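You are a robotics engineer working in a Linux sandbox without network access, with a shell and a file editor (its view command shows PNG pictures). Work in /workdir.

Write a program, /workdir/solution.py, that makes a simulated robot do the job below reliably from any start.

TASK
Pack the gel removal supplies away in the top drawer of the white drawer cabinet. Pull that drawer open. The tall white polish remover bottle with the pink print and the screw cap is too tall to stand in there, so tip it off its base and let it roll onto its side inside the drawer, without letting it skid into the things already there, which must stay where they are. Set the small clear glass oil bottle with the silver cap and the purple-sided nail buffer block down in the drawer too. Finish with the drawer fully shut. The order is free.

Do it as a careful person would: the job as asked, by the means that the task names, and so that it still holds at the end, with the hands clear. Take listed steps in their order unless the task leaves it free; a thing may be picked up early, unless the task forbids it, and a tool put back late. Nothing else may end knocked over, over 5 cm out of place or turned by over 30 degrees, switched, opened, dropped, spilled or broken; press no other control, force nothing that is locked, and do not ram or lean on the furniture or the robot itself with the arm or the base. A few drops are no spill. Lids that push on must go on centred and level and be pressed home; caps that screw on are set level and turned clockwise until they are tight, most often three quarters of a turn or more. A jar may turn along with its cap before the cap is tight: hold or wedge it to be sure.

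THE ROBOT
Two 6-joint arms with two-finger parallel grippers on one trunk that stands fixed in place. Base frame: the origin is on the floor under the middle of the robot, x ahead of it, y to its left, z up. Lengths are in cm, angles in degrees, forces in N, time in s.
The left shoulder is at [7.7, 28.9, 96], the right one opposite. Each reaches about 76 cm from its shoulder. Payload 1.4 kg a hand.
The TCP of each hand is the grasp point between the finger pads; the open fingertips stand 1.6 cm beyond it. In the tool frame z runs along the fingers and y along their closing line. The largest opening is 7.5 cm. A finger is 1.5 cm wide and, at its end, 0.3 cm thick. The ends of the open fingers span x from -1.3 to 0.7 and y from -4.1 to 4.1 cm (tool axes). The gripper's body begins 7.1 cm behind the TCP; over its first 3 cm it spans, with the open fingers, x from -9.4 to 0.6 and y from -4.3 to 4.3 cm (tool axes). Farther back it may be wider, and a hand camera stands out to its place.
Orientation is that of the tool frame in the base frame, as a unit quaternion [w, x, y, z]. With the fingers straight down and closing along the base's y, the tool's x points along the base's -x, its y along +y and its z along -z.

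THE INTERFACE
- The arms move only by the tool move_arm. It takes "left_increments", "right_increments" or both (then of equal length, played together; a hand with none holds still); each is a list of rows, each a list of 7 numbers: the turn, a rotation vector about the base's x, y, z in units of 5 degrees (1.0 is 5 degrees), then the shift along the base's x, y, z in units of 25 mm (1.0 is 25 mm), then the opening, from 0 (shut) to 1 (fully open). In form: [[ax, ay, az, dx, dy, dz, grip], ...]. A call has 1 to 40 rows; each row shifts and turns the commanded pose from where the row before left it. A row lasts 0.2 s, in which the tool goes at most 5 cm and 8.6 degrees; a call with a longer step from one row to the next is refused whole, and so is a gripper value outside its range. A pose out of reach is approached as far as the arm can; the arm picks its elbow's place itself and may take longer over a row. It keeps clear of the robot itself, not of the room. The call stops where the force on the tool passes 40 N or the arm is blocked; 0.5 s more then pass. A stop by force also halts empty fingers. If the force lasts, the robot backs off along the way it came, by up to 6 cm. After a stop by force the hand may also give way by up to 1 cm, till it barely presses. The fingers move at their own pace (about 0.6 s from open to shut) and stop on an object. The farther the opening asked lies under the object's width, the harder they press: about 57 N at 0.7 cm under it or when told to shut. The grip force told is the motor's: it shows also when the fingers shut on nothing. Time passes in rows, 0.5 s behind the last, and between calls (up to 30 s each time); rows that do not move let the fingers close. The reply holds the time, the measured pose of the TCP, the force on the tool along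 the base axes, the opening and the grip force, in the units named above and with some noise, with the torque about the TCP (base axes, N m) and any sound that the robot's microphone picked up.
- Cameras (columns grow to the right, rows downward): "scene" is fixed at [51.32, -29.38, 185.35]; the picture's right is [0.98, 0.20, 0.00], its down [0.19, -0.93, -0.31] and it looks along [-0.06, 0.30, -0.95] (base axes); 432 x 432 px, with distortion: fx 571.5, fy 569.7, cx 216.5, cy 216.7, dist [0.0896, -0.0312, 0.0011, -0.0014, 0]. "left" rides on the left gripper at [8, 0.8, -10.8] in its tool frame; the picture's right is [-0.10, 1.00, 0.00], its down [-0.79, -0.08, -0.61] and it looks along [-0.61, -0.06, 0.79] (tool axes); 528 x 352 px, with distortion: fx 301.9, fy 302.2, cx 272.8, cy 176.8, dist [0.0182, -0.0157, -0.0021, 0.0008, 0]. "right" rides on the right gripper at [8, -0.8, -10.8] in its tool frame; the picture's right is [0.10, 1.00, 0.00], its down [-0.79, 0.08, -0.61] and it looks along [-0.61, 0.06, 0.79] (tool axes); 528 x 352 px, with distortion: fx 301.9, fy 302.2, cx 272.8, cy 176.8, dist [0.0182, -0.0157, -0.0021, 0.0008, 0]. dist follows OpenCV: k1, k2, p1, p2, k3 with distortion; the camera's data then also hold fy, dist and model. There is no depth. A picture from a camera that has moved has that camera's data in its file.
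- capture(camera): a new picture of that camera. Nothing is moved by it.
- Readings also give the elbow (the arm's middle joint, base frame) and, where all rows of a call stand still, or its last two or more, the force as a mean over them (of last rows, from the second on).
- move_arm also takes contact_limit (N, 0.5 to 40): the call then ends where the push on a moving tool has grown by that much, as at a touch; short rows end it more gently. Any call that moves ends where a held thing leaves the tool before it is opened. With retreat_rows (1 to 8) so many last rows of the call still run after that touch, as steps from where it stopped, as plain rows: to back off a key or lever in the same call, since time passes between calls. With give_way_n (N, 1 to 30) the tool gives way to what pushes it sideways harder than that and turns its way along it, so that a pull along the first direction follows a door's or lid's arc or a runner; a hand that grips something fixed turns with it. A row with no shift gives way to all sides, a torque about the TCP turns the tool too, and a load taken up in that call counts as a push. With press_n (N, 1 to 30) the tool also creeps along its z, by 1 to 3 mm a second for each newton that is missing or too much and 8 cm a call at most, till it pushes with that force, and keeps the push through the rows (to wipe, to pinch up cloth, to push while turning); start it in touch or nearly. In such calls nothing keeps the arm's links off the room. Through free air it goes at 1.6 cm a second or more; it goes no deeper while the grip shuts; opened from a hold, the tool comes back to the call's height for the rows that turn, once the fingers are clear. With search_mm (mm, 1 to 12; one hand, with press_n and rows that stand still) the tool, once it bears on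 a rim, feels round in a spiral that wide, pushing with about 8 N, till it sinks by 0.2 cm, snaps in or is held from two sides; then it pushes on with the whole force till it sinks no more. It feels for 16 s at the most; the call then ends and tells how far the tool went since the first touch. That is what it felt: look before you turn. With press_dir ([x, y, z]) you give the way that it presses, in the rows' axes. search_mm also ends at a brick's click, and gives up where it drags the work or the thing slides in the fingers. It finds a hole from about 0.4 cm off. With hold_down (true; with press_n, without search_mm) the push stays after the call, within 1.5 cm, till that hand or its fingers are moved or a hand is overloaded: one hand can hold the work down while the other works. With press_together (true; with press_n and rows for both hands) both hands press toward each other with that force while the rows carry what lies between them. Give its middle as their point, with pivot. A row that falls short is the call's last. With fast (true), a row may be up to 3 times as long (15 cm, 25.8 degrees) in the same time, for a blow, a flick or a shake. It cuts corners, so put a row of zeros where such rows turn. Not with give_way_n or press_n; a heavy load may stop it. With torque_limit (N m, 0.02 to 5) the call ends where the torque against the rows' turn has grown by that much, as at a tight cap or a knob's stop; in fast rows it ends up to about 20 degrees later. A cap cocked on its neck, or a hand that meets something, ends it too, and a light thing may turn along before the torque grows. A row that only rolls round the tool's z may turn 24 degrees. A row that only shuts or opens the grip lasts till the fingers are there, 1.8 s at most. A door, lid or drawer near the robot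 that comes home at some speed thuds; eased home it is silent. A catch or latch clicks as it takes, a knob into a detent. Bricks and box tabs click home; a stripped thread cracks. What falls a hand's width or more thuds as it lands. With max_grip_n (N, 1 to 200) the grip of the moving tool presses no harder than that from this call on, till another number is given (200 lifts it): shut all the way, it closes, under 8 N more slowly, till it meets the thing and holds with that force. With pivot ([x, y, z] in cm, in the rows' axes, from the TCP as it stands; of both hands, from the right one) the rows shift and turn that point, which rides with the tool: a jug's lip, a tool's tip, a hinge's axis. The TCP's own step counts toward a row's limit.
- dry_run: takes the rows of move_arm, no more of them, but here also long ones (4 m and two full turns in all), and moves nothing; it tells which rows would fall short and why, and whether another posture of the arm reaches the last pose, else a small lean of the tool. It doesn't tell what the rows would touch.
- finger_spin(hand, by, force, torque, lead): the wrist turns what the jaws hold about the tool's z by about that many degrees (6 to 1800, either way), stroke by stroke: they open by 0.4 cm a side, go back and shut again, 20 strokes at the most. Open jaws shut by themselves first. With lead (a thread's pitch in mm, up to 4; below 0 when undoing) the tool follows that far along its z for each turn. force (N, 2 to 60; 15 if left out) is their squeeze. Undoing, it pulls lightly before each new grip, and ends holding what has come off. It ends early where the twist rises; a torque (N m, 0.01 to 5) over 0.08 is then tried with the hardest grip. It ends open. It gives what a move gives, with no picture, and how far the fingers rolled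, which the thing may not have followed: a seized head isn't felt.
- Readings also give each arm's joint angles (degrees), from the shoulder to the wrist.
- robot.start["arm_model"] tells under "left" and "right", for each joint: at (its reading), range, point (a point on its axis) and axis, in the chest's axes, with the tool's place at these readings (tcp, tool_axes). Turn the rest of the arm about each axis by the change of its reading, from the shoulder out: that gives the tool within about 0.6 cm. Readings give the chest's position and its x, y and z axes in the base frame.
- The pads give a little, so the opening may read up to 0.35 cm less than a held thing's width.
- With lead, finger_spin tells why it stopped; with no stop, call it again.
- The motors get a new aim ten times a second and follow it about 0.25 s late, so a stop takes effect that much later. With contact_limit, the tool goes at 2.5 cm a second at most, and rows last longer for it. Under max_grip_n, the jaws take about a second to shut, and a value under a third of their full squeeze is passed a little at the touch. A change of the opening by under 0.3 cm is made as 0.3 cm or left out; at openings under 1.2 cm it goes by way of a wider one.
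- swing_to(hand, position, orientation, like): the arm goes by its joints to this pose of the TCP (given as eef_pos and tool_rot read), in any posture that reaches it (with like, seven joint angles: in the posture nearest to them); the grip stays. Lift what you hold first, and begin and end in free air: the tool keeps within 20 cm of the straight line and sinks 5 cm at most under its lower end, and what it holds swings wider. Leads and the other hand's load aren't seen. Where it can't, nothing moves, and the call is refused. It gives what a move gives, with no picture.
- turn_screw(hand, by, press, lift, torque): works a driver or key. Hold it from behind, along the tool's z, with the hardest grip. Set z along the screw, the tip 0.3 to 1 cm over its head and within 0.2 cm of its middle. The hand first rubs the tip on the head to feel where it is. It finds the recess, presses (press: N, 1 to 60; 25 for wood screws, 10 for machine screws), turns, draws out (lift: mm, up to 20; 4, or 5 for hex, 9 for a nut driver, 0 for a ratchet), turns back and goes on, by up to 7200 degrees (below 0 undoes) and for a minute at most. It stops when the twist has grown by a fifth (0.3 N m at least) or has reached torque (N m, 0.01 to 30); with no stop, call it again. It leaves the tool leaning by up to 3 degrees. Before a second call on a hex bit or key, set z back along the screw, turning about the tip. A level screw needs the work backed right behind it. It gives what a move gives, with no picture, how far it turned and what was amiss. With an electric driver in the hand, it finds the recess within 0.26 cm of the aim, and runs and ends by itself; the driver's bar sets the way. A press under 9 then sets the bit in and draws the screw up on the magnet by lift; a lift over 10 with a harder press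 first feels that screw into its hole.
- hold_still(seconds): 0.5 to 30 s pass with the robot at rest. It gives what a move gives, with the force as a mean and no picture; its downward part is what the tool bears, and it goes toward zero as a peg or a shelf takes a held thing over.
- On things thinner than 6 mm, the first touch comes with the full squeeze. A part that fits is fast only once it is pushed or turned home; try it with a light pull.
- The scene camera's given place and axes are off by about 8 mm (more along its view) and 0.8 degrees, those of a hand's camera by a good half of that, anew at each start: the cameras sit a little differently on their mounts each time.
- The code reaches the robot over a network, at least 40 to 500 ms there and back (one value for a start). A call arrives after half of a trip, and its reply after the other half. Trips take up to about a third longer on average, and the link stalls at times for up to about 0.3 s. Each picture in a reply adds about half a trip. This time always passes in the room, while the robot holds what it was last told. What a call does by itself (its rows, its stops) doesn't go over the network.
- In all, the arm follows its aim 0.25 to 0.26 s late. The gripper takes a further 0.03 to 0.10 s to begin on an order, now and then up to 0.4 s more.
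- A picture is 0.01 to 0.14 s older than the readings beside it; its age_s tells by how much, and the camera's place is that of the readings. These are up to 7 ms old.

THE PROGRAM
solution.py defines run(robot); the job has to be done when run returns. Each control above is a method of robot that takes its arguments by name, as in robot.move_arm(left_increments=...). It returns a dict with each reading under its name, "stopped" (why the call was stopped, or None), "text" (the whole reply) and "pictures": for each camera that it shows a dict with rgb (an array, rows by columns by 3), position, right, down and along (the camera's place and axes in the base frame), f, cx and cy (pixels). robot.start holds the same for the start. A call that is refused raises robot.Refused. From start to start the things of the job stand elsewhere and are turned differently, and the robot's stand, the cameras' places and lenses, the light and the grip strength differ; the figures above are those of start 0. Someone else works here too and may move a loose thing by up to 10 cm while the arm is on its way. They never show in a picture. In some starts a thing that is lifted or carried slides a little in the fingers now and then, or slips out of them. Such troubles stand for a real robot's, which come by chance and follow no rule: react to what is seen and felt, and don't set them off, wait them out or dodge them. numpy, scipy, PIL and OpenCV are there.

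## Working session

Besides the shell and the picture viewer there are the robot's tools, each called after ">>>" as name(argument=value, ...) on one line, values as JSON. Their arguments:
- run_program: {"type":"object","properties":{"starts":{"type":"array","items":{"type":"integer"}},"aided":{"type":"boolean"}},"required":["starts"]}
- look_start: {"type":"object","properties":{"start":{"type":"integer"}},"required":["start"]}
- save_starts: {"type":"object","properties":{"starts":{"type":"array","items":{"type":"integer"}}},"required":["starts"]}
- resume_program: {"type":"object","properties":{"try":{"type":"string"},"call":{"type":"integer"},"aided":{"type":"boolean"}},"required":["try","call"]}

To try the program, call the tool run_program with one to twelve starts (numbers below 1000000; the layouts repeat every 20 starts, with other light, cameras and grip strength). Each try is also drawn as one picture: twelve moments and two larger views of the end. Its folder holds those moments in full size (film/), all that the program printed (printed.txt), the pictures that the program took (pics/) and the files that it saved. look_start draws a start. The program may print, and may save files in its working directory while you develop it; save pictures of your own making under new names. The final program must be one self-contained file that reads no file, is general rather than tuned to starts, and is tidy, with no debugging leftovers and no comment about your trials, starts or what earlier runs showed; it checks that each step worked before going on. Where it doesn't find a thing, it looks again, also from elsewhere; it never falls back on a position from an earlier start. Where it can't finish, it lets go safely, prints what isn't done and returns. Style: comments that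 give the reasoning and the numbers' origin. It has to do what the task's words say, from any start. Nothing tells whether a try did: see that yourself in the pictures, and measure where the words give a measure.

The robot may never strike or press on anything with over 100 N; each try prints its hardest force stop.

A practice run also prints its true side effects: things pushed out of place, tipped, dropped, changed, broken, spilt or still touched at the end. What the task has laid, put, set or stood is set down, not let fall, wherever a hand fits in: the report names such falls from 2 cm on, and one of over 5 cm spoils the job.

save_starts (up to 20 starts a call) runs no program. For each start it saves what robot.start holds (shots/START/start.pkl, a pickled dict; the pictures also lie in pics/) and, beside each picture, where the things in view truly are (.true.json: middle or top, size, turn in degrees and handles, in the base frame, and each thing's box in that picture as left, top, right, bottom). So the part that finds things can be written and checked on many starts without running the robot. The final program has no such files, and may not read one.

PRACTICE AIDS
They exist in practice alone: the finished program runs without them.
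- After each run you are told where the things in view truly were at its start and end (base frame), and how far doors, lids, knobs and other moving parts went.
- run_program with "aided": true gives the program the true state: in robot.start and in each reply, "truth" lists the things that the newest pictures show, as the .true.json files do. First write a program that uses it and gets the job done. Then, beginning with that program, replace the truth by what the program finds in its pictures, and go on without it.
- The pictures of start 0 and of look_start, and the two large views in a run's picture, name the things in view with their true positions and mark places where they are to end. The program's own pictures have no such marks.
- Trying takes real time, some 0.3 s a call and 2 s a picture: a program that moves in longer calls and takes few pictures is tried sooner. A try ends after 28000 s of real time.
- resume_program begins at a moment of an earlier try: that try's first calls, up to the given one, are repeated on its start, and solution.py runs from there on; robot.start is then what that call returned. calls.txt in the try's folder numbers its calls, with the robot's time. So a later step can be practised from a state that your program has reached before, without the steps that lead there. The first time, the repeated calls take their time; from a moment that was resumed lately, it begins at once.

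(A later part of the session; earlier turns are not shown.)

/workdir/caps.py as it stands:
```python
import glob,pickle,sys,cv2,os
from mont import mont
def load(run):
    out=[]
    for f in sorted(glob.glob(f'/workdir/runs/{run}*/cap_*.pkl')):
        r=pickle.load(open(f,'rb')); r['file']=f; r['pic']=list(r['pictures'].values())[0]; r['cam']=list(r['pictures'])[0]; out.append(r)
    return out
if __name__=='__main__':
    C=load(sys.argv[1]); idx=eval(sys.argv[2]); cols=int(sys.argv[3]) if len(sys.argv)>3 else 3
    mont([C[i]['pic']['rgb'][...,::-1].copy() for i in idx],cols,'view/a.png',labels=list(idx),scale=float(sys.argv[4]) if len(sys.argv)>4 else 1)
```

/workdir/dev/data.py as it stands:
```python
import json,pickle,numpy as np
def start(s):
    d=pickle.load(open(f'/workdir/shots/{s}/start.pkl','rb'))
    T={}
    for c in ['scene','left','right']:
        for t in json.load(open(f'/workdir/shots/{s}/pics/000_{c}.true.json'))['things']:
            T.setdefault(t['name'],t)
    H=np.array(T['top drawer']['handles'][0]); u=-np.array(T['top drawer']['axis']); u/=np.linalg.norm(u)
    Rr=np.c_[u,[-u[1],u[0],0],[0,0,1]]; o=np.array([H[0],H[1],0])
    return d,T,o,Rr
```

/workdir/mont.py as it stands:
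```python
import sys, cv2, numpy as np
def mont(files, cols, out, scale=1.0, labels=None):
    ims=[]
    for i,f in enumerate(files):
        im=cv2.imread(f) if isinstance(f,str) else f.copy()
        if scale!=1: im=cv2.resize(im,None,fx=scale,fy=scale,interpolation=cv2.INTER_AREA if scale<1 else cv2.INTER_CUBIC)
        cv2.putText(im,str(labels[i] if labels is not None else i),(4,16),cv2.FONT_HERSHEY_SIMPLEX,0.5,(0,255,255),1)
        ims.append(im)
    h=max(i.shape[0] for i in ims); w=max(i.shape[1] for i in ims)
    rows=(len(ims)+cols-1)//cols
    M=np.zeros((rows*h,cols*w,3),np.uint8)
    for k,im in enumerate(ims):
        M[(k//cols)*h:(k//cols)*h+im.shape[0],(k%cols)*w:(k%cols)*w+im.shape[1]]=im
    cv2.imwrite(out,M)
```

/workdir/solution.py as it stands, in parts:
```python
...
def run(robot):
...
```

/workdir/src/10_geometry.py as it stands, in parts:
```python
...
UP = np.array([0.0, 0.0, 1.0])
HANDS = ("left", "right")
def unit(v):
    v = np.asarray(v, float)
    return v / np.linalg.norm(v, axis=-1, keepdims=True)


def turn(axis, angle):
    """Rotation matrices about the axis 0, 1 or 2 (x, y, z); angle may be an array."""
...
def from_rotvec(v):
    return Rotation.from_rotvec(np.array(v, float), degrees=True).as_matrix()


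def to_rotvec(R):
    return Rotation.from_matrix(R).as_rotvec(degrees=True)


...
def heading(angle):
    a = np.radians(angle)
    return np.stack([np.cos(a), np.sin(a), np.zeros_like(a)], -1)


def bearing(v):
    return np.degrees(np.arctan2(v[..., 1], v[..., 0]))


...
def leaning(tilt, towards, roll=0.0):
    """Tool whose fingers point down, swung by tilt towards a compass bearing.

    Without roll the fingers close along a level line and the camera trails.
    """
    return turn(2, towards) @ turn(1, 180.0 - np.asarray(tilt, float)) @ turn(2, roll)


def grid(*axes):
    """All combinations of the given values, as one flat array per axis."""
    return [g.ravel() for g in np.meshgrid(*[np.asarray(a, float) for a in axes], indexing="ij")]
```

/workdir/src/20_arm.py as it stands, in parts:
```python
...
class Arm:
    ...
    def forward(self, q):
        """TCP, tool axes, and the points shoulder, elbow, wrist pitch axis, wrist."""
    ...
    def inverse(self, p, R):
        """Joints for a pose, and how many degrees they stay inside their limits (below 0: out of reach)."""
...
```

View /workdir/view/a.png

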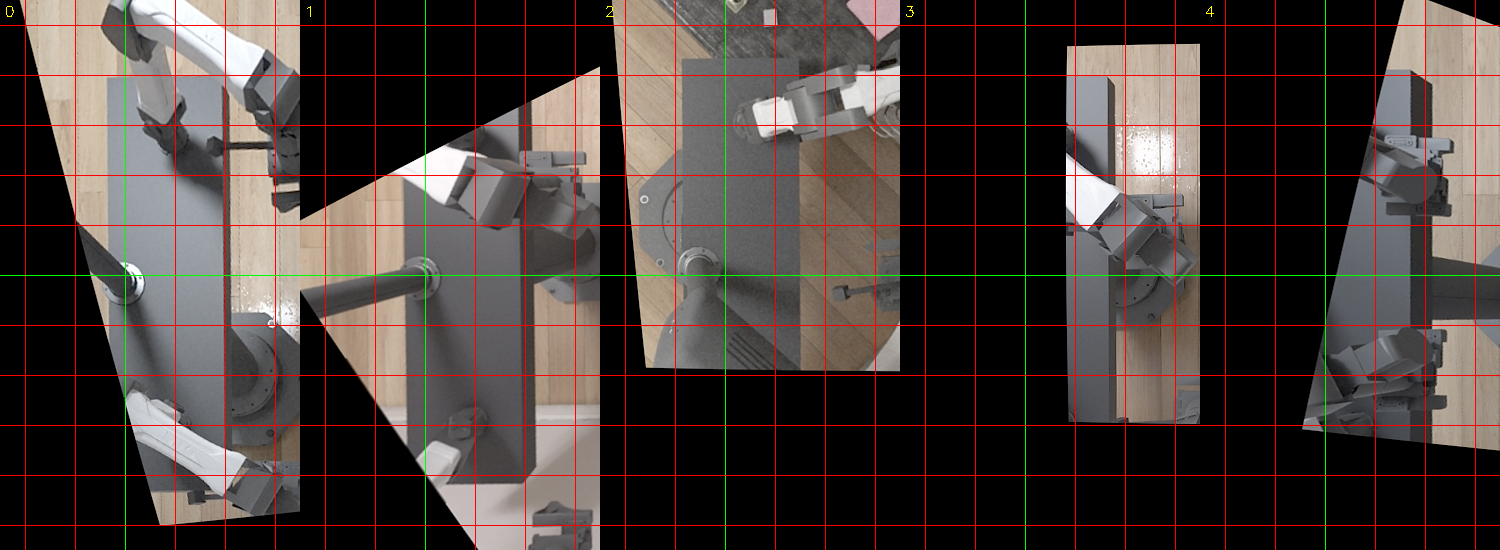

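```bash
cd /workdir; cat > src/30_room.py <<'E'
# --------------------------------------------------------------------------
# The furniture, in the room's frame: the origin is on the floor under the
# middle of the shut top drawer's handle, u runs into the cabinet, v to its
# left.  The measures were taken from pictures of the furniture; where it
# stands is found anew in every run.
# --------------------------------------------------------------------------

HANDLE_Z = 60.7
FRONT_U = 3.8               # the cabinet's front, behind the handle's bar
CABINET_HALF = 18.0
CABINET_Z = 68.8
GAP_TOP_Z = 66.4            # the dark gap over the top drawer; five more drawers follow
GAP_PITCH = 10.6
GAP_HALF = 15.65            # the gaps beside the drawers
INSIDE_U = 6.0              # the inside of the shut drawer begins here
INSIDE_LENGTH = 44.0
INSIDE_HALF = 14.0
DRAWER_Z = 56.55
DRAWER_RIM_Z = 63.4
DESK_Z = 76.0
DESK_U = -27.0              # the desk's front edge
DESK_V = 22.7               # its edge beside the cabinet
WALL_V = -56.0

# The robot's shoulder plate, pedestal and mast (base frame: x, y and z ranges).
TRUNK = [(-6, 16, -41, 41, 83.5, 90), (0, 12, -6, 6, 0, 84), (-5, 1, -3, 3, 90, 150)]


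class Box:
    """An upright box, turned by yaw about the vertical (base frame)."""

    def __init__(self, centre, size, yaw=0.0):
        self.centre = np.array(centre, float)
        self.half = np.array(size, float) / 2
        self.yaw = float(yaw)

    def distance(self, points):
        """Signed distance of points from the box."""
        d = np.abs((points - self.centre) @ turn(2, self.yaw)) - self.half
        return np.sqrt((np.maximum(d, 0) ** 2).sum(-1)) + np.minimum(d.max(-1), 0)


class Room:
    """Where the furniture stands, how far the drawer is out, and what lies about."""

    def __init__(self, origin, yaw):
        self.origin = np.array([origin[0], origin[1], 0.0])
        self.yaw = float(yaw)
        self.pull = 0.0
        self.things = {}        # the three things to pack, by name
        self.contents = []      # boxes round what was in the drawer already

    @property
    def axes(self):
        return turn(2, self.yaw)

    def to_base(self, points):
        return np.asarray(points, float) @ self.axes.T + self.origin

    def to_room(self, points):
        return (np.asarray(points, float) - self.origin) @ self.axes

    def box(self, *ranges):
        low, high = np.array(ranges[0::2], float), np.array(ranges[1::2], float)
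        return Box(self.to_base((low + high) / 2), high - low, self.yaw)

    def supports(self):
        """What things stand on.  Fingertips have to come close to these."""
        return [self.box(DESK_U, 60, DESK_V, 160, 0, DESK_Z),
                self.box(INSIDE_U - self.pull, 10, -INSIDE_HALF, INSIDE_HALF, 55.5, DRAWER_Z)]

    def drawer_parts(self):
        front = FRONT_U - self.pull
        return [self.box(front, INSIDE_U - self.pull, -GAP_HALF, GAP_HALF, 55.5, GAP_TOP_Z),
                self.box(front - 4.4, front, -6.3, 6.3, HANDLE_Z - 0.6, HANDLE_Z + 0.8),
                self.box(front, 10, INSIDE_HALF, INSIDE_HALF + 0.6, 55.5, DRAWER_RIM_Z),
                self.box(front, 10, -INSIDE_HALF - 0.6, -INSIDE_HALF, 55.5, DRAWER_RIM_Z)]

    def fixtures(self):
        return [self.box(FRONT_U, 55, -CABINET_HALF, CABINET_HALF, 0, CABINET_Z),
                self.box(FRONT_U + 2.5, 55, -CABINET_HALF, CABINET_HALF, 0, CABINET_Z + 3),  # with its towels
                self.box(-0.6, FRONT_U, -6.3, 6.3, 0, HANDLE_Z - GAP_PITCH + 1),             # the lower handles
                self.box(1, 60, DESK_V + 3, 160, 0, DESK_Z + 3),      # towel, wipes and drill on the desk
                self.box(-200, 200, WALL_V - 10, WALL_V, 0, 250),
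                *[Box(np.add(t[0::2], t[1::2]) / 2, np.subtract(t[1::2], t[0::2])) for t in TRUNK]]

    def obstacles(self, without=()):
        """All but the supports.  without may name things, and "drawer" for its moving parts."""
        boxes = self.fixtures() + [t.box() for name, t in self.things.items() if name not in without]
        return boxes if "drawer" in without else boxes + self.drawer_parts() + self.contents

    def in_drawer(self, point):
        u, v, z = self.to_room(point)
        return abs(v) < INSIDE_HALF and 0 < u + self.pull - INSIDE_U < INSIDE_LENGTH and DRAWER_Z < z < GAP_TOP_Z


# --------------------------------------------------------------------------
# The things to pack.  A thing's own z runs from its base to its top.
# --------------------------------------------------------------------------

REMOVER, OIL, BUFFER = "polish remover bottle", "oil bottle", "nail buffer"
SIZE = {REMOVER: (4.8, 4.8, 13.6), OIL: (3.5, 3.5, 7.2), BUFFER: (3.6, 2.7, 1.3)}


class Thing:
    """One of the three things: the middle of its bounding box and its own axes (base frame)."""

    def __init__(self, name, centre, axes):
        self.name = name
        self.size = np.array(SIZE[name])
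        self.centre = np.array(centre, float)
        self.axes = np.array(axes, float)

    @property
    def upright(self):
        return abs(self.axes[2, 2]) > 0.7

    @property
    def height(self):
        return self.size[np.abs(self.axes[2]).argmax()]

    def box(self):
        standing = np.abs(self.axes[2]).argmax()
        a, b = [i for i in range(3) if i != standing]
        return Box(self.centre, self.size[[a, b, standing]], bearing(self.axes[:, a]))

    def balls(self):
        """Centres (base frame) and radii of balls that cover the thing."""
        radius = np.hypot(*self.size[:2]) / 2 if self.name != REMOVER else self.size[0] / 2 + 0.3
        reach = max(self.size[2] / 2 - radius / 2, 0)
        along = np.linspace(-reach, reach, 1 + int(2 * reach / radius))
        return self.centre + along[:, None] * self.axes[:, 2], np.full(len(along), radius)


E
cat > src/40_body.py <<'E'
# --------------------------------------------------------------------------
# Moving.
# --------------------------------------------------------------------------

FULL_GAP = 7.5
ROW_SHIFT, ROW_TURN = 2.5, 5.0      # the units of move_arm's rows
MAX_ROWS = 40
PARK = {"left": np.array([25.0, -5.0, 110.0, 50.0, 0.0, 0.0]),
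        "right": np.array([-25.0, -5.0, 110.0, 50.0, 0.0, 0.0])}


class Trouble(Exception):
    """A step didn't come out as it should."""


class Hand:
    """One arm: where it is, what it would hit, and moves along planned paths.

    The joints are soft, so the tool rests a little off its command.  The hand
    keeps the command (aim) and that lag (slack) and aims off by it.
    """

    def __init__(self, robot, name, readings):
        self.robot = robot
        self.name = name
        self.readings = readings        # the latest reply, shared between the hands
        self.arm = Arm(robot.start, name)
        self.aim = self.read_pose()
        self.slack = np.zeros(6)        # aim less reading in free air: shift and rotation vector
        self.skew = np.zeros(3)         # true less read orientation, about the wrist's axes
        self.opening = FULL_GAP
        self.load = None                # what is held: name, its centre and axes in the tool's frame
        self.other = None
        self.room = None

    # ---- state

    def read(self, key):
        return self.readings[f"{self.name}_{key}"]

    def read_pose(self):
        w, x, y, z = self.read("tool_rot")
        return np.array(self.read("eef_pos"), float), Rotation.from_quat([x, y, z, w]).as_matrix()

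    def joints(self):
        return self.arm.inverse(*self.read_pose())[0]

    def wrist_axes(self, p, R):
        """The tool's axes without the last joint's roll; the wrist's play turns about these."""
        return R @ turn(2, -self.arm.inverse(p, R)[0][..., 5])

    def pose(self):
        """Where the tool truly is, as far as known."""
        p, R = self.read_pose()
        return p, from_rotvec(self.wrist_axes(p, R) @ self.skew) @ R

    def held(self):
        """The thing in the fingers, where it is now."""
        name, centre, axes = self.load
        p, R = self.pose()
        return Thing(name, p + R @ centre, R @ axes)

    # ---- planning

    def clearance(self, q, gap, without=(), graze=False, loaded=False):
        """Least distance of the arm from everything else, for a stack of joint positions.

        With graze the fingers may come down close to the desk or the drawer's floor.
        """
        centres, radii, tips = self.arm.balls(q, gap)
        if loaded and self.load:
            p, R, _ = self.arm.forward(q)
            local, more = Thing(*self.load).balls()
            centres = np.concatenate([centres, p[..., None, :] + local @ np.swapaxes(R, -1, -2)], -2)
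            radii = np.r_[radii, more]
        leeway = np.where(np.arange(len(radii)) < tips, 3.0, 0.5) if graze else 0.0
        near = np.min([b.distance(centres) for b in self.room.supports()], 0) + leeway
        for box in self.room.obstacles(without):
            near = np.minimum(near, box.distance(centres))
        theirs, their_radii, _ = self.other.arm.balls(self.other.joints(), FULL_GAP)
        for c, r in zip(theirs[their_radii > 1.5][::2], their_radii[their_radii > 1.5][::2]):
            near = np.minimum(near, np.linalg.norm(centres - c, axis=-1) - r - 4.0)
        return (near - radii).min(-1)

    def quality(self, p, R, gap, **kind):
        """How well poses can be taken, in cm of clearance; 3 degrees short of a joint's limit count as 1 cm."""
        q, margin = self.arm.inverse(p, R)
        value = np.array(margin / 3.0)
        reached = value > 0
        if reached.any():
            value[reached] = np.minimum(value[reached], self.clearance(q[reached], gap, **kind))
        return value

    def route(self, goal):
        """A path through the joints' space, by two points on the way, that keeps well clear of everything."""
        start = self.joints()
        rng = np.random.default_rng(0)
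        share = np.linspace(0, 1, 9)[1:, None]
        ends = self.clearance(np.array([start, goal]), self.opening, loaded=True)
        for count, spread in ((1, 0.0), (150, 12.0), (600, 35.0)):
            at = np.sort(rng.uniform(0, 1, (count, 2, 1)), 1)
            vias = start + at * (goal - start) + spread * rng.normal(size=(count, 2, 6)) * [0.7, 1, 1, 1, 0.5, 0.5]
            vias[..., 1] -= spread * rng.uniform(0, 2, (count, 1))       # a shoulder that leans back lifts the hand
            vias = np.clip(vias, JOINT_LOW + 3, JOINT_HIGH - 3)
            stops = [np.broadcast_to(start, (count, 6)), vias[:, 0], vias[:, 1], np.broadcast_to(goal, (count, 6))]
            q = np.concatenate([a[:, None] + share * (b - a)[:, None] for a, b in zip(stops, stops[1:])], 1)
            free = self.clearance(q, self.opening, loaded=True)
            steps = np.abs(np.diff(q, axis=1, prepend=stops[0][:, None])) @ [1, 1, 0.8, 0.4, 0.3, 0.2]
            cost = (steps * (1 + np.maximum(4.0 - free, 0) ** 2)).sum(1)
            passable = free.min(1) > min(1.5, ends.min() - 0.3)
            if passable.any() and (spread or free.min() > min(4.0, ends.min() - 0.1)):
                best = np.where(passable, cost, np.inf).argmin()
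                return np.concatenate([np.linspace(a[best], b[best], 20) for a, b in zip(stops, stops[1:])])
        raise Trouble(f"the {self.name} arm finds no free way")

    # ---- moving

    def send(self, rows, **options):
        """Play rows of (turn, shift); returns why they were stopped, or None."""
        grip = float(np.clip(self.opening / FULL_GAP, 0, 1))
        rows = np.reshape(rows, (-1, 6))
        for first in range(0, len(rows), MAX_ROWS):
            part = rows[first:first + MAX_ROWS]
            scaled = [[*map(float, r[:3] / ROW_TURN), *map(float, r[3:] / ROW_SHIFT), grip] for r in part]
            reply = self.robot.move_arm(**{f"{self.name}_increments": scaled}, **options)
            self.readings.update(reply)
            short = "out of reach" in reply["text"]
            if reply["stopped"] or short:
                # Either way the robot drops the rest of the command and holds where it is.
                self.aim = self.read_pose()
                return reply["stopped"] or "out of reach"
            p, R = self.aim
            for r in part:
                p, R = p + r[3:], from_rotvec(r[:3]) @ R
            self.aim = p, R
        return None

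    def follow(self, p, R, speed, **options):
        """Take the tool through true poses at a speed in cm/s, easing in and out."""
        p, R = np.reshape(p, (-1, 3)), np.reshape(R, (-1, 3, 3))
        R = from_rotvec(self.slack[3:]) @ from_rotvec(-self.wrist_axes(p, R) @ self.skew) @ R
        p = np.vstack([self.aim[0], p + self.slack[:3]])
        R = np.concatenate([self.aim[1][None], R])
        turns = to_rotvec(R[1:] @ np.swapaxes(R[:-1], 1, 2))
        # A row lasts 0.2 s; a turn of 2 degrees counts like a shift of 1 cm.
        length = np.maximum(np.linalg.norm(np.diff(p, axis=0), axis=1), np.linalg.norm(turns, axis=1) / 2)
        gone = np.r_[0, np.cumsum(length + 1e-6)]
        count = int(np.ceil(gone[-1] / (0.2 * speed))) + 2
        pace = np.minimum(np.minimum(np.arange(1, count + 1), np.arange(count, 0, -1)), 3.0)
        marks = np.r_[0, np.cumsum(pace)] / pace.sum() * gone[-1]
        leg = np.clip(np.searchsorted(gone, marks) - 1, 0, len(length) - 1)
        part = ((marks - gone[leg]) / (length[leg] + 1e-6))[:, None]
        p = p[leg] + part * (p[leg + 1] - p[leg])
        R = from_rotvec(part * turns[leg]) @ R[leg]
        return self.send(np.c_[to_rotvec(R[1:] @ np.swapaxes(R[:-1], 1, 2)), np.diff(p, axis=0)], **options)

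    def note_slack(self, weight=1.0):
        """In free air, what the tool lacks of its aim is the joints' own lag."""
        p, R = self.read_pose()
        now = np.r_[self.aim[0] - p, to_rotvec(self.aim[1] @ R.T)]
        self.slack += weight * (np.clip(now, [-2.5] * 3 + [-6] * 3, [2.5] * 3 + [6] * 3) - self.slack)

    def move(self, p, R=None, speed=8.0, within=None):
        """Straight through free air; with within, corrected till the tool is that close."""
        R = self.pose()[1] if R is None else R
        for attempt in range(4):
            stopped = self.follow(p, R, speed)
            if stopped:
                raise Trouble(f"the {self.name} arm was stopped: {stopped}")
            # Friction holds a joint till it is pulled hard enough and then lets it jump: correct in part only.
            self.note_slack(0.7)
            if within is None or np.linalg.norm(self.pose()[0] - p) < within:
                return

    def travel(self, p, R):
        """To a pose by a free way."""
        self.travel_joints(self.arm.inverse(p, R)[0])

    def travel_joints(self, goal):
        if np.abs(goal - self.joints()).max() < 3:
            return
        p, R, _ = self.arm.forward(self.route(goal))
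        stopped = self.follow(p[1:], R[1:], 13.0 if self.load else 19.0)
        if stopped:
            raise Trouble(f"the {self.name} arm was stopped: {stopped}")
        self.note_slack(0.7)

    def park(self):
        self.travel_joints(PARK[self.name])

    def fingers(self, opening, force=None):
        """Open or shut the fingers, and wait for them."""
        self.opening = opening
        self.send(np.zeros((3, 6)), **({"max_grip_n": force} if force else {}))
        return self.read("finger_gap")

    def relax(self):
        """Take the strain off: aim at where the tool is, so that it doesn't jump when it comes free."""
        self.follow(*self.pose(), 8.0)


E
cat > src/60_plans.py <<'E'
# --------------------------------------------------------------------------
# Choosing grips and places.
# --------------------------------------------------------------------------

FINGERTIP = 1.6         # the fingertips stand this far beyond the TCP
STAND_OFF = 9.0         # the last look is taken from this far back along the fingers
ENOUGH = 1.0            # least clearance of a plan; the hand is placed to about half of it
GRIP_FORCE = {REMOVER: 20.0, OIL: 15.0, BUFFER: 8.0}


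class Grips:
    """Candidate poses of the tool on a thing, with the width gripped and a cost for each."""

    def __init__(self, p, R, width, cost):
        self.p, self.R = np.broadcast_to(p, R.shape[:-1]).copy(), R
        self.width, self.cost = np.broadcast_to(width, len(R)), np.broadcast_to(cost, len(R))

    def __getitem__(self, chosen):
        return Grips(self.p[chosen], self.R[chosen], self.width[chosen], self.cost[chosen])

    def __len__(self):
        return len(self.R)


def grips_on(thing):
    """The fingers always close along a level line, on two opposite faces or round a bottle."""
    foot = thing.centre - UP * thing.height / 2
    if thing.name == REMOVER and thing.upright:
        # On the straight wall, just under the shoulder; the cap then stays short of the palm.
        tilt, towards = grid(range(0, 61, 5), range(-180, 180, 15))
        return Grips(foot + 8.2 * UP, leaning(tilt, towards), 4.8, tilt / 60)
    if thing.name == OIL and thing.upright:
        tilt, towards = grid(range(0, 51, 5), range(-180, 180, 15))
        return Grips(foot + 5.7 * UP, leaning(tilt, towards), 1.7, tilt / 60)
    box = thing.box()
    tilt, quarter = grid(range(-20, 41, 5), range(4))
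    width = 2 * box.half[(quarter.astype(int) + 1) % 2]
    # A leaning finger's lowest corner is its trailing (0.7 cm from the TCP) or its leading one (1.3 cm).
    t = np.radians(tilt)
    lowest = FINGERTIP * np.cos(t) + np.maximum(0.7 * np.sin(t), -1.3 * np.sin(t))
    ahead = heading(box.yaw + 90 * quarter)
    p = foot + np.maximum(lowest + 0.25, thing.height / 2)[:, None] * UP
    p -= ahead * (np.minimum(p[:, 2] - thing.centre[2], FINGERTIP) * np.sin(t) + 0.3 * np.cos(t))[:, None]
    grips = Grips(p, leaning(tilt, box.yaw + 90 * quarter), width, np.abs(tilt) / 60 + width / 4)
    return grips[width < 5.5]


def open_for(width, spare):
    return min(FULL_GAP, width + spare)


def pick_quality(hand, thing, grips):
    """Clearance at the grip, on the way in, and with the thing lifted."""
    gap = open_for(grips.width.max(), 3.5)
    value = hand.quality(grips.p, grips.R, gap, without=[thing.name], graze=True)
    for offset in (-0.5 * STAND_OFF * grips.R[:, :, 2], -STAND_OFF * grips.R[:, :, 2], 5.0 * UP):
        live = value > 0
        if live.any():
            there = hand.quality((grips.p + offset)[live], grips.R[live], gap, without=[thing.name], graze=True)
            value[live] = np.minimum(value[live], there)
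    return value


class Places:
    """Candidate poses of a thing that is set down, with a cost for each."""

    def __init__(self, name, centre, axes, cost):
        self.name, self.centre, self.axes, self.cost = name, centre, axes, cost


def footroom(room, name, points):
    """Free space round level points of a thing's outline (the last but one axis lists them)."""
    boxes = room.obstacles(without=[name])
    return np.min([b.distance(points) for b in boxes], 0).min(-1)


def upright_places(name, foot, cost, yaws=range(-180, 180, 15)):
    index, yaw = grid(range(len(foot)), yaws)
    index = index.astype(int)
    return Places(name, foot[index] + UP * SIZE[name][2] / 2, turn(2, yaw), cost[index])


def drawer_places(room, name):
    """Spots on the free floor of the open drawer."""
    u, v = grid(np.arange(INSIDE_U - room.pull + 3, FRONT_U - 3, 1.5), np.arange(-10.5, 10.6, 1.5))
    foot = room.to_base(np.c_[u, v, np.full(len(u), DRAWER_Z)])
    radius = np.hypot(*SIZE[name][:2]) / 2 if name != REMOVER else SIZE[name][0] / 2
    free = footroom(room, name, foot[:, None] + 1.0 * UP) - radius
    cost = -np.minimum(free, 4.0) / 2
    if name == REMOVER:
        # It will fall along the drawer, away from what lies in front, and its top must pass under the
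        # cabinet's upper rail.  Lying that way it can't roll when the drawer moves.
        top = np.hypot(SIZE[name][2], radius + 1.4)
        rail = np.hypot(FRONT_U - u - radius, GAP_TOP_Z - DRAWER_Z) - top
        lane = foot[:, None] + np.arange(0, 17, 2.0)[:, None] * room.axes[:, 0] + 1.0 * UP
        others = room.contents + [t.box() for n, t in room.things.items() if n != name]
        beside = np.min([b.distance(lane).min(-1) for b in others] + [np.full(len(u), 99.0)], 0) - radius
        free = np.minimum(free, np.minimum(beside, np.where(u < -5, rail + 0.8, -1)))
        cost = -np.minimum(free, 4.0) / 2 + np.abs(np.abs(v) - 7.0) / 4
    keep = free > 1.8
    return upright_places(name, foot[keep], cost[keep])


def desk_places(room, name):
    """Spots on the desk's corner by the cabinet, which both arms reach."""
    u, v = grid(DESK_U + np.arange(5, 24, 3.0), DESK_V + np.arange(5, 18, 3.0))
    foot = room.to_base(np.c_[u, v, np.full(len(u), DESK_Z)])
    free = footroom(room, name, foot[:, None] + 1.0 * UP) - np.hypot(*SIZE[name][:2]) / 2
    keep = free > 2.5
    return upright_places(name, foot[keep], ((u - DESK_U + 2 * (v - DESK_V)) / 30)[keep])


def place_quality(hand, places, centre, axes, width):
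    """Tool poses that put a thing, held as given in the tool's frame, at the places; and their clearance."""
    R = places.axes @ axes.T
    p = places.centre - R @ centre
    gap = open_for(width, 2.0)
    value = hand.quality(p, R, gap, without=[places.name], graze=True)
    for rise in (4.0, 9.0):
        live = value > 0
        if live.any():
            there = hand.quality(p[live] + rise * UP, R[live], gap, without=[places.name], graze=True)
            value[live] = np.minimum(value[live], there)
    return p, R, value


def merit(clearance, cost):
    """Clearance counts up to 3 cm; a plan with too little of it has no merit at all."""
    return np.where(clearance > ENOUGH, np.minimum(clearance, 3.0) - cost, -np.inf)


def in_tool(thing, p, R):
    return R.T @ (thing.centre - p), R.T @ thing.axes


def plan_carry(hand, thing, places):
    """The best grip with which this hand can take the thing and set it down: (merit, grip, places' merits)."""
    best = (-np.inf, None, None)
    grips = grips_on(thing)
    if not len(places.cost):
        return best
    picks = merit(pick_quality(hand, thing, grips), grips.cost)
    tried = set()
    for i in np.argsort(-picks):
        centre, axes = in_tool(thing, grips.p[i], grips.R[i])
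        # Grips that differ only by a turn about the thing's own axis reach the same places.
        kind = (*np.round(axes[:, 2], 2), grips.width[i])
        if picks[i] + 3.0 - places.cost.min() <= best[0] or not np.isfinite(picks[i]):
            break
        if kind not in tried:
            tried.add(kind)
            puts = merit(place_quality(hand, places, centre, axes, grips.width[i])[2], places.cost)
            if picks[i] + puts.max() > best[0]:
                best = (picks[i] + puts.max(), grips[[i]], puts)
    return best


def plan_pull(hand):
    """How this hand can draw the drawer out: (merit, distance, tool poses from shut to open).

    One finger goes behind the bar and one before it.  The tool leans forward to
    reach the shut drawer and rises about the bar as it comes near the robot.
    """
    room = hand.room
    pull, first, last, roll, aside = grid(range(26, 38), (25, 30, 35, 40, 45), (12, 18, 24, 30), (-90, 90), (-20, 0, 20))
    share = np.linspace(0, 1, 9)
    tilt = first[:, None] + share * (last - first)[:, None]
    R = leaning(tilt, room.yaw, roll[:, None]) @ turn(1, aside[:, None])
    p = room.to_base([0, 0, HANDLE_Z]) - (pull[:, None] * share)[..., None] * room.axes[:, 0]
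    value = hand.quality(p, R, 3.6, without=["drawer"], graze=True).min(1)
    value = np.minimum(value, hand.quality(p[:, -1] - 4.0 * R[:, -1, :, 2], R[:, -1], 3.6, without=["drawer"]))
    cost = (37 - pull) / 3 + np.abs(aside) / 15 + np.abs(first - 35) / 20 + np.abs(last - 20) / 30
    merits = np.where(value > 0.4, np.minimum(value, 1.5) - cost, -np.inf)
    i = merits.argmax()
    return merits[i], pull[i], p[i], R[i]


E
cat > dev/build.py <<'E'
import sys,glob
parts=sys.argv[1:]
open('/workdir/solution.py','w').write(''.join(open(p).read() for p in parts))
E
cat > dev/plan_test.py <<'E'
import sys,time; sys.path[:0]=['dev','.']
exec(''.join(open(f'src/{f}.py').read() for f in ['10_geometry','20_arm','30_room','40_body','60_plans']))
from data import start
np.set_printoptions(precision=1,suppress=True,linewidth=200)
class Fake: pass
def setq(h,q):
    p,R,_=h.arm.forward(q); x,y,z,w=Rotation.from_matrix(R).as_quat(); h.readings[h.name+'_eef_pos']=p; h.readings[h.name+'_tool_rot']=[w,x,y,z]
def world(s):
    d,T,o,Rr=start(s); r=Fake(); r.start=d; rd=dict(d)
    room=Room(o,bearing(Rr[:,0])); H={n:Hand(r,n,rd) for n in HANDS}
    for n,m in (HANDS,HANDS[::-1]): H[n].other=H[m]; H[n].room=room; setq(H[n],PARK[n])
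    for n,k in [(REMOVER,'polish remover bottle'),(OIL,'cuticle oil bottle'),(BUFFER,'nail buffer')]:
        t=T[k]
        if t['tilt']>45: room.things[n]=Thing(n,t['centre'],turn(2,t['yaw']+90)@turn(1,90))
        else: room.things[n]=Thing(n,[*t['centre'][:2],76+SIZE[n][2]/2],turn(2,t['yaw']))
    return room,H
def contents(room):
    room.contents=[Box(room.to_base([u+6-room.pull,v,56.55+s[2]/2]),s,y+room.yaw) for u,v,s,y in [(7.1,4,(9.5,3.6,3.4),-82),(6.1,-6.5,(3.6,2.6,1.3),-96),(11.1,-6.5,(3.6,2.6,1.3),-85)]]
if __name__=='__main__':
  for s in map(int,sys.argv[1:]):
    room,H=world(s); t0=time.time()
    pl={n:plan_pull(H[n]) for n in HANDS}; n=max(pl,key=lambda n:pl[n][0]); m,pull,p,R=pl[n]
    print('==',s,'pull',n,round(m,1),pull,R[0,:,2],R[-1,:,2],R[0,:,0],'park',[H[n].clearance(PARK[n],7.5).round(1) for n in HANDS])
    room.pull=pull; contents(room)
    for name in (REMOVER,OIL,BUFFER):
        th=room.things[name]; P=drawer_places(room,name); out=[]
        for n in HANDS:
            m,g,puts=plan_carry(H[n],th,P)
            if g is not None: out.append((m,n,round(np.degrees(np.arccos(-g.R[0,2,2]))),puts.argmax()))
        if not out:
            D=desk_places(room,name); m,g,puts=plan_carry(H['left'],th,D)
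            if g is None: print('   ',name,'NO PLAN'); continue
            i=puts.argmax(); th=room.things[name]=Thing(name,D.centre[i],D.axes[i]); print('    relay',round(m,1),room.to_room(th.centre),end='')
            m,g,puts=plan_carry(H['right'],th,P)
            if g is None: print('   ',name,'NO PLAN 2'); continue
            out.append((m,'right',round(np.degrees(np.arccos(-g.R[0,2,2]))),puts.argmax()))
        m,n,t,i=max(out); print('   ',name,n,round(m,1),'tilt',t,room.to_room(P.centre[i]),len(out))
        room.things[name]=Thing(name,P.centre[i],P.axes[i]) if name!=REMOVER else Thing(name,P.centre[i]+room.axes@[9.5,0,-4.4],room.axes@turn(1,90))
    print('    t',round(time.time()-t0,1))
E
python3 dev/plan_test.py 0 1 2 3 5 9 11 15 18
```

```text
== 0 pull right 0.8 37.0 [ 0.6  0.  -0.8] [ 0.2  0.  -1. ] [-0.  1. -0.] park [np.float64(14.4), np.float64(14.4)]
    polish remover bottle left 7.4 tilt 30 [-16.    7.5  63.3] 1
    oil bottle left 5.2 tilt 45 [-16.    0.   60.1] 1
    nail buffer right 6.7 tilt 35 [-4.  -6.  57.2] 1
    t 1.8
== 1 pull right 0.8 37.0 [ 0.6  0.  -0.8] [ 0.2  0.  -1. ] [-0.  1. -0.] park [np.float64(14.4), np.float64(14.4)]
    polish remover bottle left 7.4 tilt 30 [-16.    7.5  63.3] 1
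    oil bottle left 5.2 tilt 45 [-16.    0.   60.1] 1
    relay 4.8 [-22.   27.7  76.7]    nail buffer right 7.0 tilt 20 [-7.  -6.  57.2] 1
    t 1.9
== 2 pull right 0.8 37.0 [ 0.6  0.  -0.8] [ 0.2  0.  -1. ] [-0. -1. -0.] park [np.float64(14.4), np.float64(14.4)]
    polish remover bottle left 7.5 tilt 20 [-16.    7.5  63.3] 2
    oil bottle left 6.9 tilt 35 [-16.    0.   60.1] 1
    nail buffer right 6.5 tilt 35 [-4.  -4.5 57.2] 1
    t 2.0
== 3 pull right -0.5 33.0 [ 0.6  0.  -0.8] [ 0.2  0.  -1. ] [-0. -1. -0.] park [np.float64(12.8), np.float64(12.9)]
    polish remover bottle left 7.4 tilt 10 [-12.    7.5  63.3] 1
    oil bottle left 7.5 tilt 30 [-9.  -1.5 60.1] 1
    nail buffer left 4.2 tilt 10 [-13.5   7.5  57.2] 1
    t 1.6
== 5 pull right 0.6 37.0 [ 0.6  0.  -0.8] [ 0.2  0.  -1. ] [-0. -1. -0.] park [np.float64(14.4), np.float64(12.9)]
    polish remover bottle left 7.9 tilt 0 [-16.    7.5  63.3] 2
    oil bottle left 7.4 tilt 35 [-13.   -1.5  60.1] 1
    nail buffer left 4.2 tilt 10 [-17.5   7.5  57.2] 1
    t 1.8
== 9 pull right 0.6 37.0 [ 0.6  0.  -0.8] [ 0.2  0.  -1. ] [-0. -1. -0.] park [np.float64(7.6), np.float64(12.9)]
    polish remover bottle left 7.9 tilt 0 [-16.    7.5  63.3] 1
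    oil bottle left 7.4 tilt 35 [-13.   -1.5  60.1] 1
    nail buffer left 4.2 tilt 10 [-17.5   7.5  57.2] 1
    t 1.6
== 11 pull right 1.0 37.0 [ 0.6  0.  -0.8] [ 0.3  0.  -1. ] [-0. -1. -0.] park [np.float64(14.4), np.float64(14.4)]
    polish remover bottle right 5.2 tilt 60 [-16.    7.5  63.3] 2
    relay 5.2 [-22.   27.7  79.6]    oil bottle right 7.8 tilt 15 [-13.   -1.5  60.1] 1
    nail buffer right 5.3 tilt 40 [-2.5 -6.  57.2] 1
    t 1.9
== 15 pull left 1.0 37.0 [ 0.4  0.4 -0.8] [ 0.2  0.2 -1. ] [-0.7  0.7 -0. ] park [np.float64(14.4), np.float64(11.7)]
    polish remover bottle NO PLAN
    oil bottle left 8.0 tilt 0 [-16.    7.5  60.1] 1
    nail buffer left 7.2 tilt 10 [-13.   -1.5  57.2] 1
    t 2.0
== 18 pull right 0.8 37.0 [ 0.6  0.  -0.8] [ 0.2  0.  -1. ] [-0.  1. -0.] park [np.float64(14.4), np.float64(14.4)]
    polish remover bottle left 7.4 tilt 30 [-16.    7.5  63.3] 1
    oil bottle left 5.2 tilt 45 [-16.    0.   60.1] 1
    relay 4.8 [-22.   27.7  76.7]    nail buffer right 7.0 tilt 20 [-7.  -6.  57.2] 1
    t 1.7
```

```bash
cd /workdir; cat >> src/60_plans.py <<'E'
def plan_view(hand, target, along, distance):
    """A pose from which the hand's camera sees a point over the fingertips, as nearly as wished."""
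    tilt, towards, roll, reach = grid(range(-10, 61, 10), range(-180, 180, 15), (-60, -30, 0, 30, 60),
                                      distance * np.array([0.7, 0.85, 1.0, 1.2]))
    R = leaning(tilt, towards, roll)
    sight = R @ unit([-0.38, 0.0, 0.92])       # 15 degrees over the camera's axis
    eye = target - reach[:, None] * sight
    p = eye - R @ [8.0, 0.0, -10.8]
    cost = np.degrees(np.arccos(np.clip(sight @ unit(along), -1, 1))) / 8 + np.abs(reach / distance - 1) * 4
    cost += np.abs(roll) / 60
    line = eye[:, None] + np.linspace(0, 0.8, 9)[:, None] * (target - eye)[:, None]
    hidden = np.min([b.distance(line).min(1) for b in hand.room.supports() + hand.room.fixtures()], 0) < 2.0
    free = hand.quality(p, R, FULL_GAP, loaded=True)
    merits = np.where((free > 2.5) & ~hidden, np.minimum(free, 5.0) / 2 - cost, -np.inf)
    i = merits.argmax()
    return merits[i], p[i], R[i]


E
cat > dev/aided1.py <<'E'
import pickle
np.set_printoptions(precision=2,suppress=True,linewidth=170)
TN={REMOVER:'polish remover bottle',OIL:'cuticle oil bottle',BUFFER:'nail buffer'}
class Job:
    def __init__(s,robot):
        s.robot=robot; s.readings=dict(robot.start); s.n=0
        s.hands={n:Hand(robot,n,s.readings) for n in HANDS}
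        s.truth=s.snap('scene','init')['truth']
        t=s.tr('top drawer'); ax=-np.array(t['axis']); H=np.array(t['handles'][0])+unit(ax)*t['now']
        s.room=Room(H,bearing(ax)); s.room.pull=t['now']
        for n,m in (HANDS,HANDS[::-1]): s.hands[n].other=s.hands[m]; s.hands[n].room=s.room
        s.update()
    def tr(s,name): return next((t for t in s.truth if t['name']==name),None)
    def snap(s,cam,tag):
        r=s.robot.capture(camera=cam); r={**s.readings,**r}; r['tag']=tag; r.pop('arm_model',None)
        pickle.dump(r,open(f'cap_{s.n:02d}_{cam}_{tag}.pkl','wb')); s.n+=1
        return r
    def update(s,cam='scene',tag='upd'):
        s.truth=s.snap(cam,tag)['truth']; room=s.room
        t=s.tr('top drawer')
        if t: room.pull=t['now']
        cont=[]
        for t in s.truth:
            name=next((n for n in TN if TN[n]==t['name']),None)
            if name==BUFFER and abs(t['size'][1]-2.7)>.01: name=None
            if name:
                c=np.array(t['centre'])
                if t['tilt']>45:
                    lid=s.tr('lid' if name==REMOVER else 'oil brush cap')
                    a=bearing(np.array(lid['centre'])-c) if lid else t['yaw']+90
                    room.things[name]=Thing(name,c,turn(2,a)@turn(1,90))
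                else: room.things[name]=Thing(name,[c[0],c[1],t['foot_top_z'][0]+SIZE[name][2]/2],turn(2,t['yaw']))
            elif 'size' in t and 'centre' in t and room.in_drawer(t['centre']) and t['name'] not in ('lid','oil brush cap'):
                cont.append(Box(t['centre'],t['size'],t['yaw']))
        if len(cont)>=len(room.contents): room.contents=cont
    def log(s,h,tag,p=None):
        print(f"{s.readings['time_s']:.1f} {h.name} {tag} pos",h.pose()[0],'err',None if p is None else h.pose()[0]-p,'slack',h.slack,'F',h.read('contact_force'),'gap',h.read('finger_gap'),h.read('grasp_force'),[l for l in s.readings['text'].split('\n') if not l.startswith(('left_','right_','chest','time_s','left joints','right joints'))])
    def view(s,h,target,along,dist,tag):
        m,p,R=plan_view(h,s.room.to_base(target),s.room.axes@along,dist)
        print('view',h.name,tag,m,p)
        if np.isfinite(m): h.travel(p,R); s.snap(h.name,tag)
    def open_drawer(s):
        pl={n:plan_pull(h) for n,h in s.hands.items()}; n=max(pl,key=lambda n:pl[n][0]); m,pull,p,R=pl[n]; h=s.hands[n]
        z=R[0][:,2]; h.opening=3.6
        h.travel(p[0]-8*z,R[0]); s.snap(n,'prehandle')
        h.move(p[0]-3.5*z,R[0],within=.3); s.snap(n,'prehandle2')
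        h.move(p[0]+.2*z,R[0],speed=4); s.log(h,'at handle',p[0])
        h.fingers(0,30); s.log(h,'gripped',p[0])
        print(h.follow(p[1:],R[1:],7.0)); s.log(h,'pulled',p[-1])
        h.relax(); s.log(h,'relaxed',p[-1]); h.fingers(3.6); s.log(h,'open',p[-1])
        s.update(tag='pulled'); print('pull',s.room.pull,pull)
        h.move(h.pose()[0]-4*R[-1][:,2]); s.room.contents=[]
        s.pull_plan=h,p,R
        h.opening=FULL_GAP
        s.view(h,[14-s.room.pull,0,DRAWER_Z],[0.1,0,-1],38,'drawer')
        s.view(h,[-8,0,DRAWER_Z],[0.4,0,-1],38,'drawer2')
        h.park(); s.update(tag='opened')
        print('contents',[(s.room.to_room(b.centre)+[s.room.pull-6,0,0],b.half*2,b.yaw-s.room.yaw) for b in s.room.contents])
    def pick(s,h,thing,g):
        p,R=g.p[0],g.R[0]; z=R[:,2]; h.other.park()
        h.opening=FULL_GAP
        h.travel(p-STAND_OFF*z,R); s.snap(h.name,'pre_'+thing.name[:3]); s.log(h,'standoff',p-STAND_OFF*z)
        h.opening=open_for(g.width[0],3.5)
        h.move(p-4*z,R,within=.4); s.snap(h.name,'pre2_'+thing.name[:3])
        h.move(p,R,speed=4,within=.3); s.log(h,'at',p)
        h.fingers(0,GRIP_FORCE[thing.name]); s.log(h,'grip',p)
        h.load=(thing.name,*in_tool(thing,*h.pose())); del s.room.things[thing.name]
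        h.move(h.pose()[0]+5*UP,speed=6); s.log(h,'lifted'); s.snap(h.name,'held_'+thing.name[:3])
    def put(s,h,places,width):
        p,R,val=place_quality(h,places,*h.load[1:],width); i=merit(val,places.cost).argmax(); p,R=p[i],R[i]
        print('put at',s.room.to_room(places.centre[i]),val[i])
        h.travel(p+9*UP,R); s.log(h,'above',p+9*UP); s.snap(h.name,'carried_'+places.name[:3])
        h.move(p+3*UP,R,speed=6,within=.4); s.log(h,'near',p)
        st=h.follow(p-1.2*UP,R,2.0,contact_limit=4); s.log(h,'touch',p)
        s.room.things[places.name]=h.held(); h.load=None
        h.relax(); s.log(h,'relaxed',p)
        h.fingers(open_for(width,2.0)); s.log(h,'released',p)
        h.move(h.pose()[0]+9*UP,speed=7); s.update(h.name,'put_'+places.name[:3])
        print('now at',s.room.to_room(s.room.things[places.name].centre))
    def carry(s,name):
        for leg in range(2):
            th=s.room.things[name]; P=drawer_places(s.room,name)
            plans=[(*plan_carry(h,th,P),h) for h in s.hands.values()]
            m,g,_,h=max(plans,key=lambda x:x[0]); done=g is not None
            if not done:
                P=desk_places(s.room,name); h=s.hands['left']; m,g,_=plan_carry(h,th,P)
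                if g is None: print('no plan',name); return
            s.pick(h,th,g); s.put(h,P,g.width[0])
            if done: return
E
cat > dev/e3.py <<'E'
def run(robot):
    j=Job(robot)
    for n in HANDS:
        j.view(j.hands[n],[FRONT_U,0,48],[.75,0,-.65],45,'cab'); j.hands[n].park()
    j.open_drawer()
    j.carry(REMOVER)
    for h in j.hands.values(): h.park()
    j.update()
E
cat > b.sh <<'E'
cd /workdir; cat src/10_geometry.py src/20_arm.py src/30_room.py src/40_body.py src/60_plans.py "$@" > solution.py
E
sh b.sh dev/aided1.py dev/e3.py
```

```text
(no output)
```

>>> run_program(starts=[0], aided=true)

```text
start 0: the program ran to its end; ended at 96 s after 47 calls; force stops 0; side effects: none; picture: runs/005_start0/film.png
truly, at the start (base frame, cm): top drawer middle [83.5, -18.0, 58.9], slid to 0.0 (shut 0.0, open 41.5); polish remover bottle middle [56.3, 26.4, 82.6], turned 173.0 degrees; cuticle oil bottle middle [48.0, 26.7, 78.6], turned -90.0 degrees; nail buffer middle [43.4, 18.3, 76.6], turned -159.0 degrees; oil brush cap middle [48.0, 26.7, 80.2], turned -90.0 degrees; lid middle [56.3, 26.4, 88.7], turned 173.0 degrees; desk towel middle [69.9, 14.1, 76.3], its own corners [[64.6, 19.6, 76.1], [64.4, 19.1, 76.3], [64.6, 19.0, 76.5], [65.0, 19.4, 76.6]], 28% lying open; lint-free wipe middle [66.9, 26.1, 76.1], its own corners [[64.2, 29.9, 76.1], [63.6, 23.9, 76.2], [69.5, 22.4, 76.1], [70.1, 28.4, 76.2]], 100% lying open
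truly, at the end (base frame, cm): top drawer middle [54.1, -18.0, 58.9], slid to 29.4 (shut 0.0, open 41.5); polish remover bottle middle [51.6, -9.5, 63.2], turned 96.0 degrees; top drawer inside top [62.7, -18.0, 56.6], turned -90.0 degrees; cuticle oil bottle middle [48.0, 26.7, 78.6], turned -90.0 degrees; nail buffer middle [43.4, 18.3, 76.6], turned -159.0 degrees; oil brush cap middle [48.0, 26.7, 80.2], turned -90.0 degrees; lint-free wipe middle [68.5, 34.8, 76.1], its own corners [[64.7, 37.4, 76.1], [66.2, 31.5, 76.1], [72.2, 32.1, 76.1], [70.8, 38.0, 76.1]], 100% lying open; lint-free wipe middle [66.9, 26.1, 76.1], its own corners [[64.2, 29.9, 76.1], [63.6, 23.9, 76.2], [69.5, 22.4, 76.1], [70.1, 28.4, 76.2]], 100% lying open; swatch stick middle [70.5, 50.3, 76.5], turned 86.0 degrees
truly, parts that move: top drawer slides from 0 (shut) to 415 (open) mm: 0 at the start, 0 to 341.8 on the way, 294 at the end; second drawer slides from 0 (shut) to 415 (open) mm: 0 at the start, 0 to 0 on the way, 0 at the end; third drawer slides from 0 (shut) to 415 (open) mm: 0 at the start, 0 to 0 on the way, 0 at the end; fourth drawer slides from 0 (shut) to 415 (open) mm: 0 at the start, 0 to 0 on the way, 0 at the end; sanding bit turns from 0 (shut) to 360 (open) degrees: 0 at the start, 0 to 0 on the way, 0 at the end
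  70.69]
view right cab 2.0803579268350547 [ 44.45 -18.    70.08]
29.1 right at handle pos [ 64.24 -18.09  60.65] err [ 0.24 -0.09 -0.05] slack [-0.27 -0.11 -0.58 -0.1   0.85  0.24] F [-6.1, -0.3, 3.5] gap 3.6 0.1 []
31.4 right gripped pos [ 64.49 -18.04  60.79] err [ 0.49 -0.04  0.09] slack [-0.27 -0.11 -0.58 -0.1   0.85  0.24] F [-2.8, -0.4, 2.7] gap 1.17 26.4 []
None
37.9 right pulled pos [ 29.4  -17.64  60.51] err [ 2.4   0.36 -0.19] slack [-0.27 -0.11 -0.58 -0.1   0.85  0.24] F [4.1, -1.5, 1.4] gap 1.19 31.0 []
39.3 right relaxed pos [ 29.79 -17.69  60.52] err [ 2.79  0.31 -0.18] slack [-0.27 -0.11 -0.58 -0.1   0.85  0.24] F [-1.3, 0.1, 13.0] gap 1.19 29.8 []
41.2 right open pos [ 29.65 -17.78  60.53] err [ 2.65  0.22 -0.17] slack [-0.27 -0.11 -0.58 -0.1   0.85  0.24] F [-0.6, -0.9, 1.0] gap 3.59 0.1 []
pull 34.17 37.0
view right drawer 1.6584799715256624 [ 41.65 -18.    81.63]
view right drawer2 2.4198320151321395 [ 49.49 -18.    80.87]
contents []
61.3 left standoff pos [51.95 24.4  92.16] err [-0.45  0.25  0.17] slack [ 0.05 -0.1  -0.27  0.43  0.36 -0.08] F [-4.2, 1.6, -1.1] gap 7.5 0.2 []
65.9 left at pos [56.37 26.28 84.42] err [ 0.07 -0.12  0.22] slack [ 0.19  0.15 -0.41  0.03  0.25 -0.11] F [-7.1, 1.1, 0.0] gap 7.5 0.0 []
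69.3 left grip pos [56.47 26.32 84.19] err [ 0.17 -0.08 -0.01] slack [ 0.19  0.15 -0.41  0.03  0.25 -0.11] F [-8.1, 1.0, -0.3] gap 4.39 16.0 []
71.4 left lifted pos [56.01 26.43 87.03] err None slack [ 0.51  0.07  1.1  -0.21 -1.7  -0.14] F [-0.1, -0.7, -3.7] gap 4.37 16.2 []
put at [-14.4    7.5   63.35] 2.7862083969572695
77.7 left above pos [49.62 -9.99 74.38] err [0.08 0.69 0.64] slack [ 0.45 -0.41  0.66 -1.08 -1.42 -0.46] F [-7.8, 7.1, 0.8] gap 4.37 16.3 []
84.1 left near pos [ 50.17 -11.13  68.2 ] err [ 0.63 -0.45  3.46] slack [-0.78  0.12 -1.02  0.34  1.49 -0.44] F [4.1, -4.3, 0.5] gap 4.37 16.5 []
85.2 left touch pos [ 50.28 -10.97  68.22] err [ 0.74 -0.29  3.48] slack [-0.78  0.12 -1.02  0.34  1.49 -0.44] F [-0.4, 0.1, -0.2] gap 4.37 16.6 ["stopped in row 2 (left hand): the force on the tool changed by as much as was asked; the commanded pose now lies on the row's line, as far along as the tool got"]
86.5 left relaxed pos [ 50.2  -11.06  68.17] err [ 0.66 -0.38  3.43] slack [-0.78  0.12 -1.02  0.34  1.49 -0.44] F [2.1, -1.5, 1.0] gap 4.37 16.2 []
87.9 left released pos [ 50.11 -11.14  68.15] err [ 0.57 -0.46  3.41] slack [-0.78  0.12 -1.02  0.34  1.49 -0.44] F [1.0, 0.0, 0.8] gap 6.77 0.2 []
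now at [-12.4   8.5  63.3]
```

```bash
cd /workdir; head -5 runs/005_start0/printed.txt; python3 -c "
from caps import load
for i,r in enumerate(load('005')):
    t=[t for t in r['truth'] if t['name']=='top drawer']
    print(i,r['tag'],r['time_s'],t and t[0]['now'],len(r['truth']))
"; python3 caps.py 005 '[1,2,3,4,6,7,9,10,11,12,13,14]' 3 0.9
```

```text
view left cab 0.9208996431239245 [ 45.09 -16.67  70.69]
view right cab 2.0803579268350547 [ 44.45 -18.    70.08]
29.1 right at handle pos [ 64.24 -18.09  60.65] err [ 0.24 -0.09 -0.05] slack [-0.27 -0.11 -0.58 -0.1   0.85  0.24] F [-6.1, -0.3, 3.5] gap 3.6 0.1 []
31.4 right gripped pos [ 64.49 -18.04  60.79] err [ 0.49 -0.04  0.09] slack [-0.27 -0.11 -0.58 -0.1   0.85  0.24] F [-2.8, -0.4, 2.7] gap 1.17 26.4 []
None
0 init 0.0 0.0 8
1 upd 0.0 0.0 8
2 cab 5.0 0.0 7
3 cab 15.0 0.0 13
4 prehandle 23.4 0.0 15
5 prehandle2 26.8 0.0 16
6 pulled 41.2 34.17 15
7 drawer 51.7 29.4 16
8 drawer2 53.7 29.4 16
9 opened 57.1 29.4 12
10 pre_pol 61.3 29.4 16
11 pre2_pol 63.4 29.4 16
12 held_pol 71.4 29.4 16
13 carried_pol 77.7 29.4 15
14 put_pol 90.4 29.4 14
15 upd 95.5 29.4 9
```

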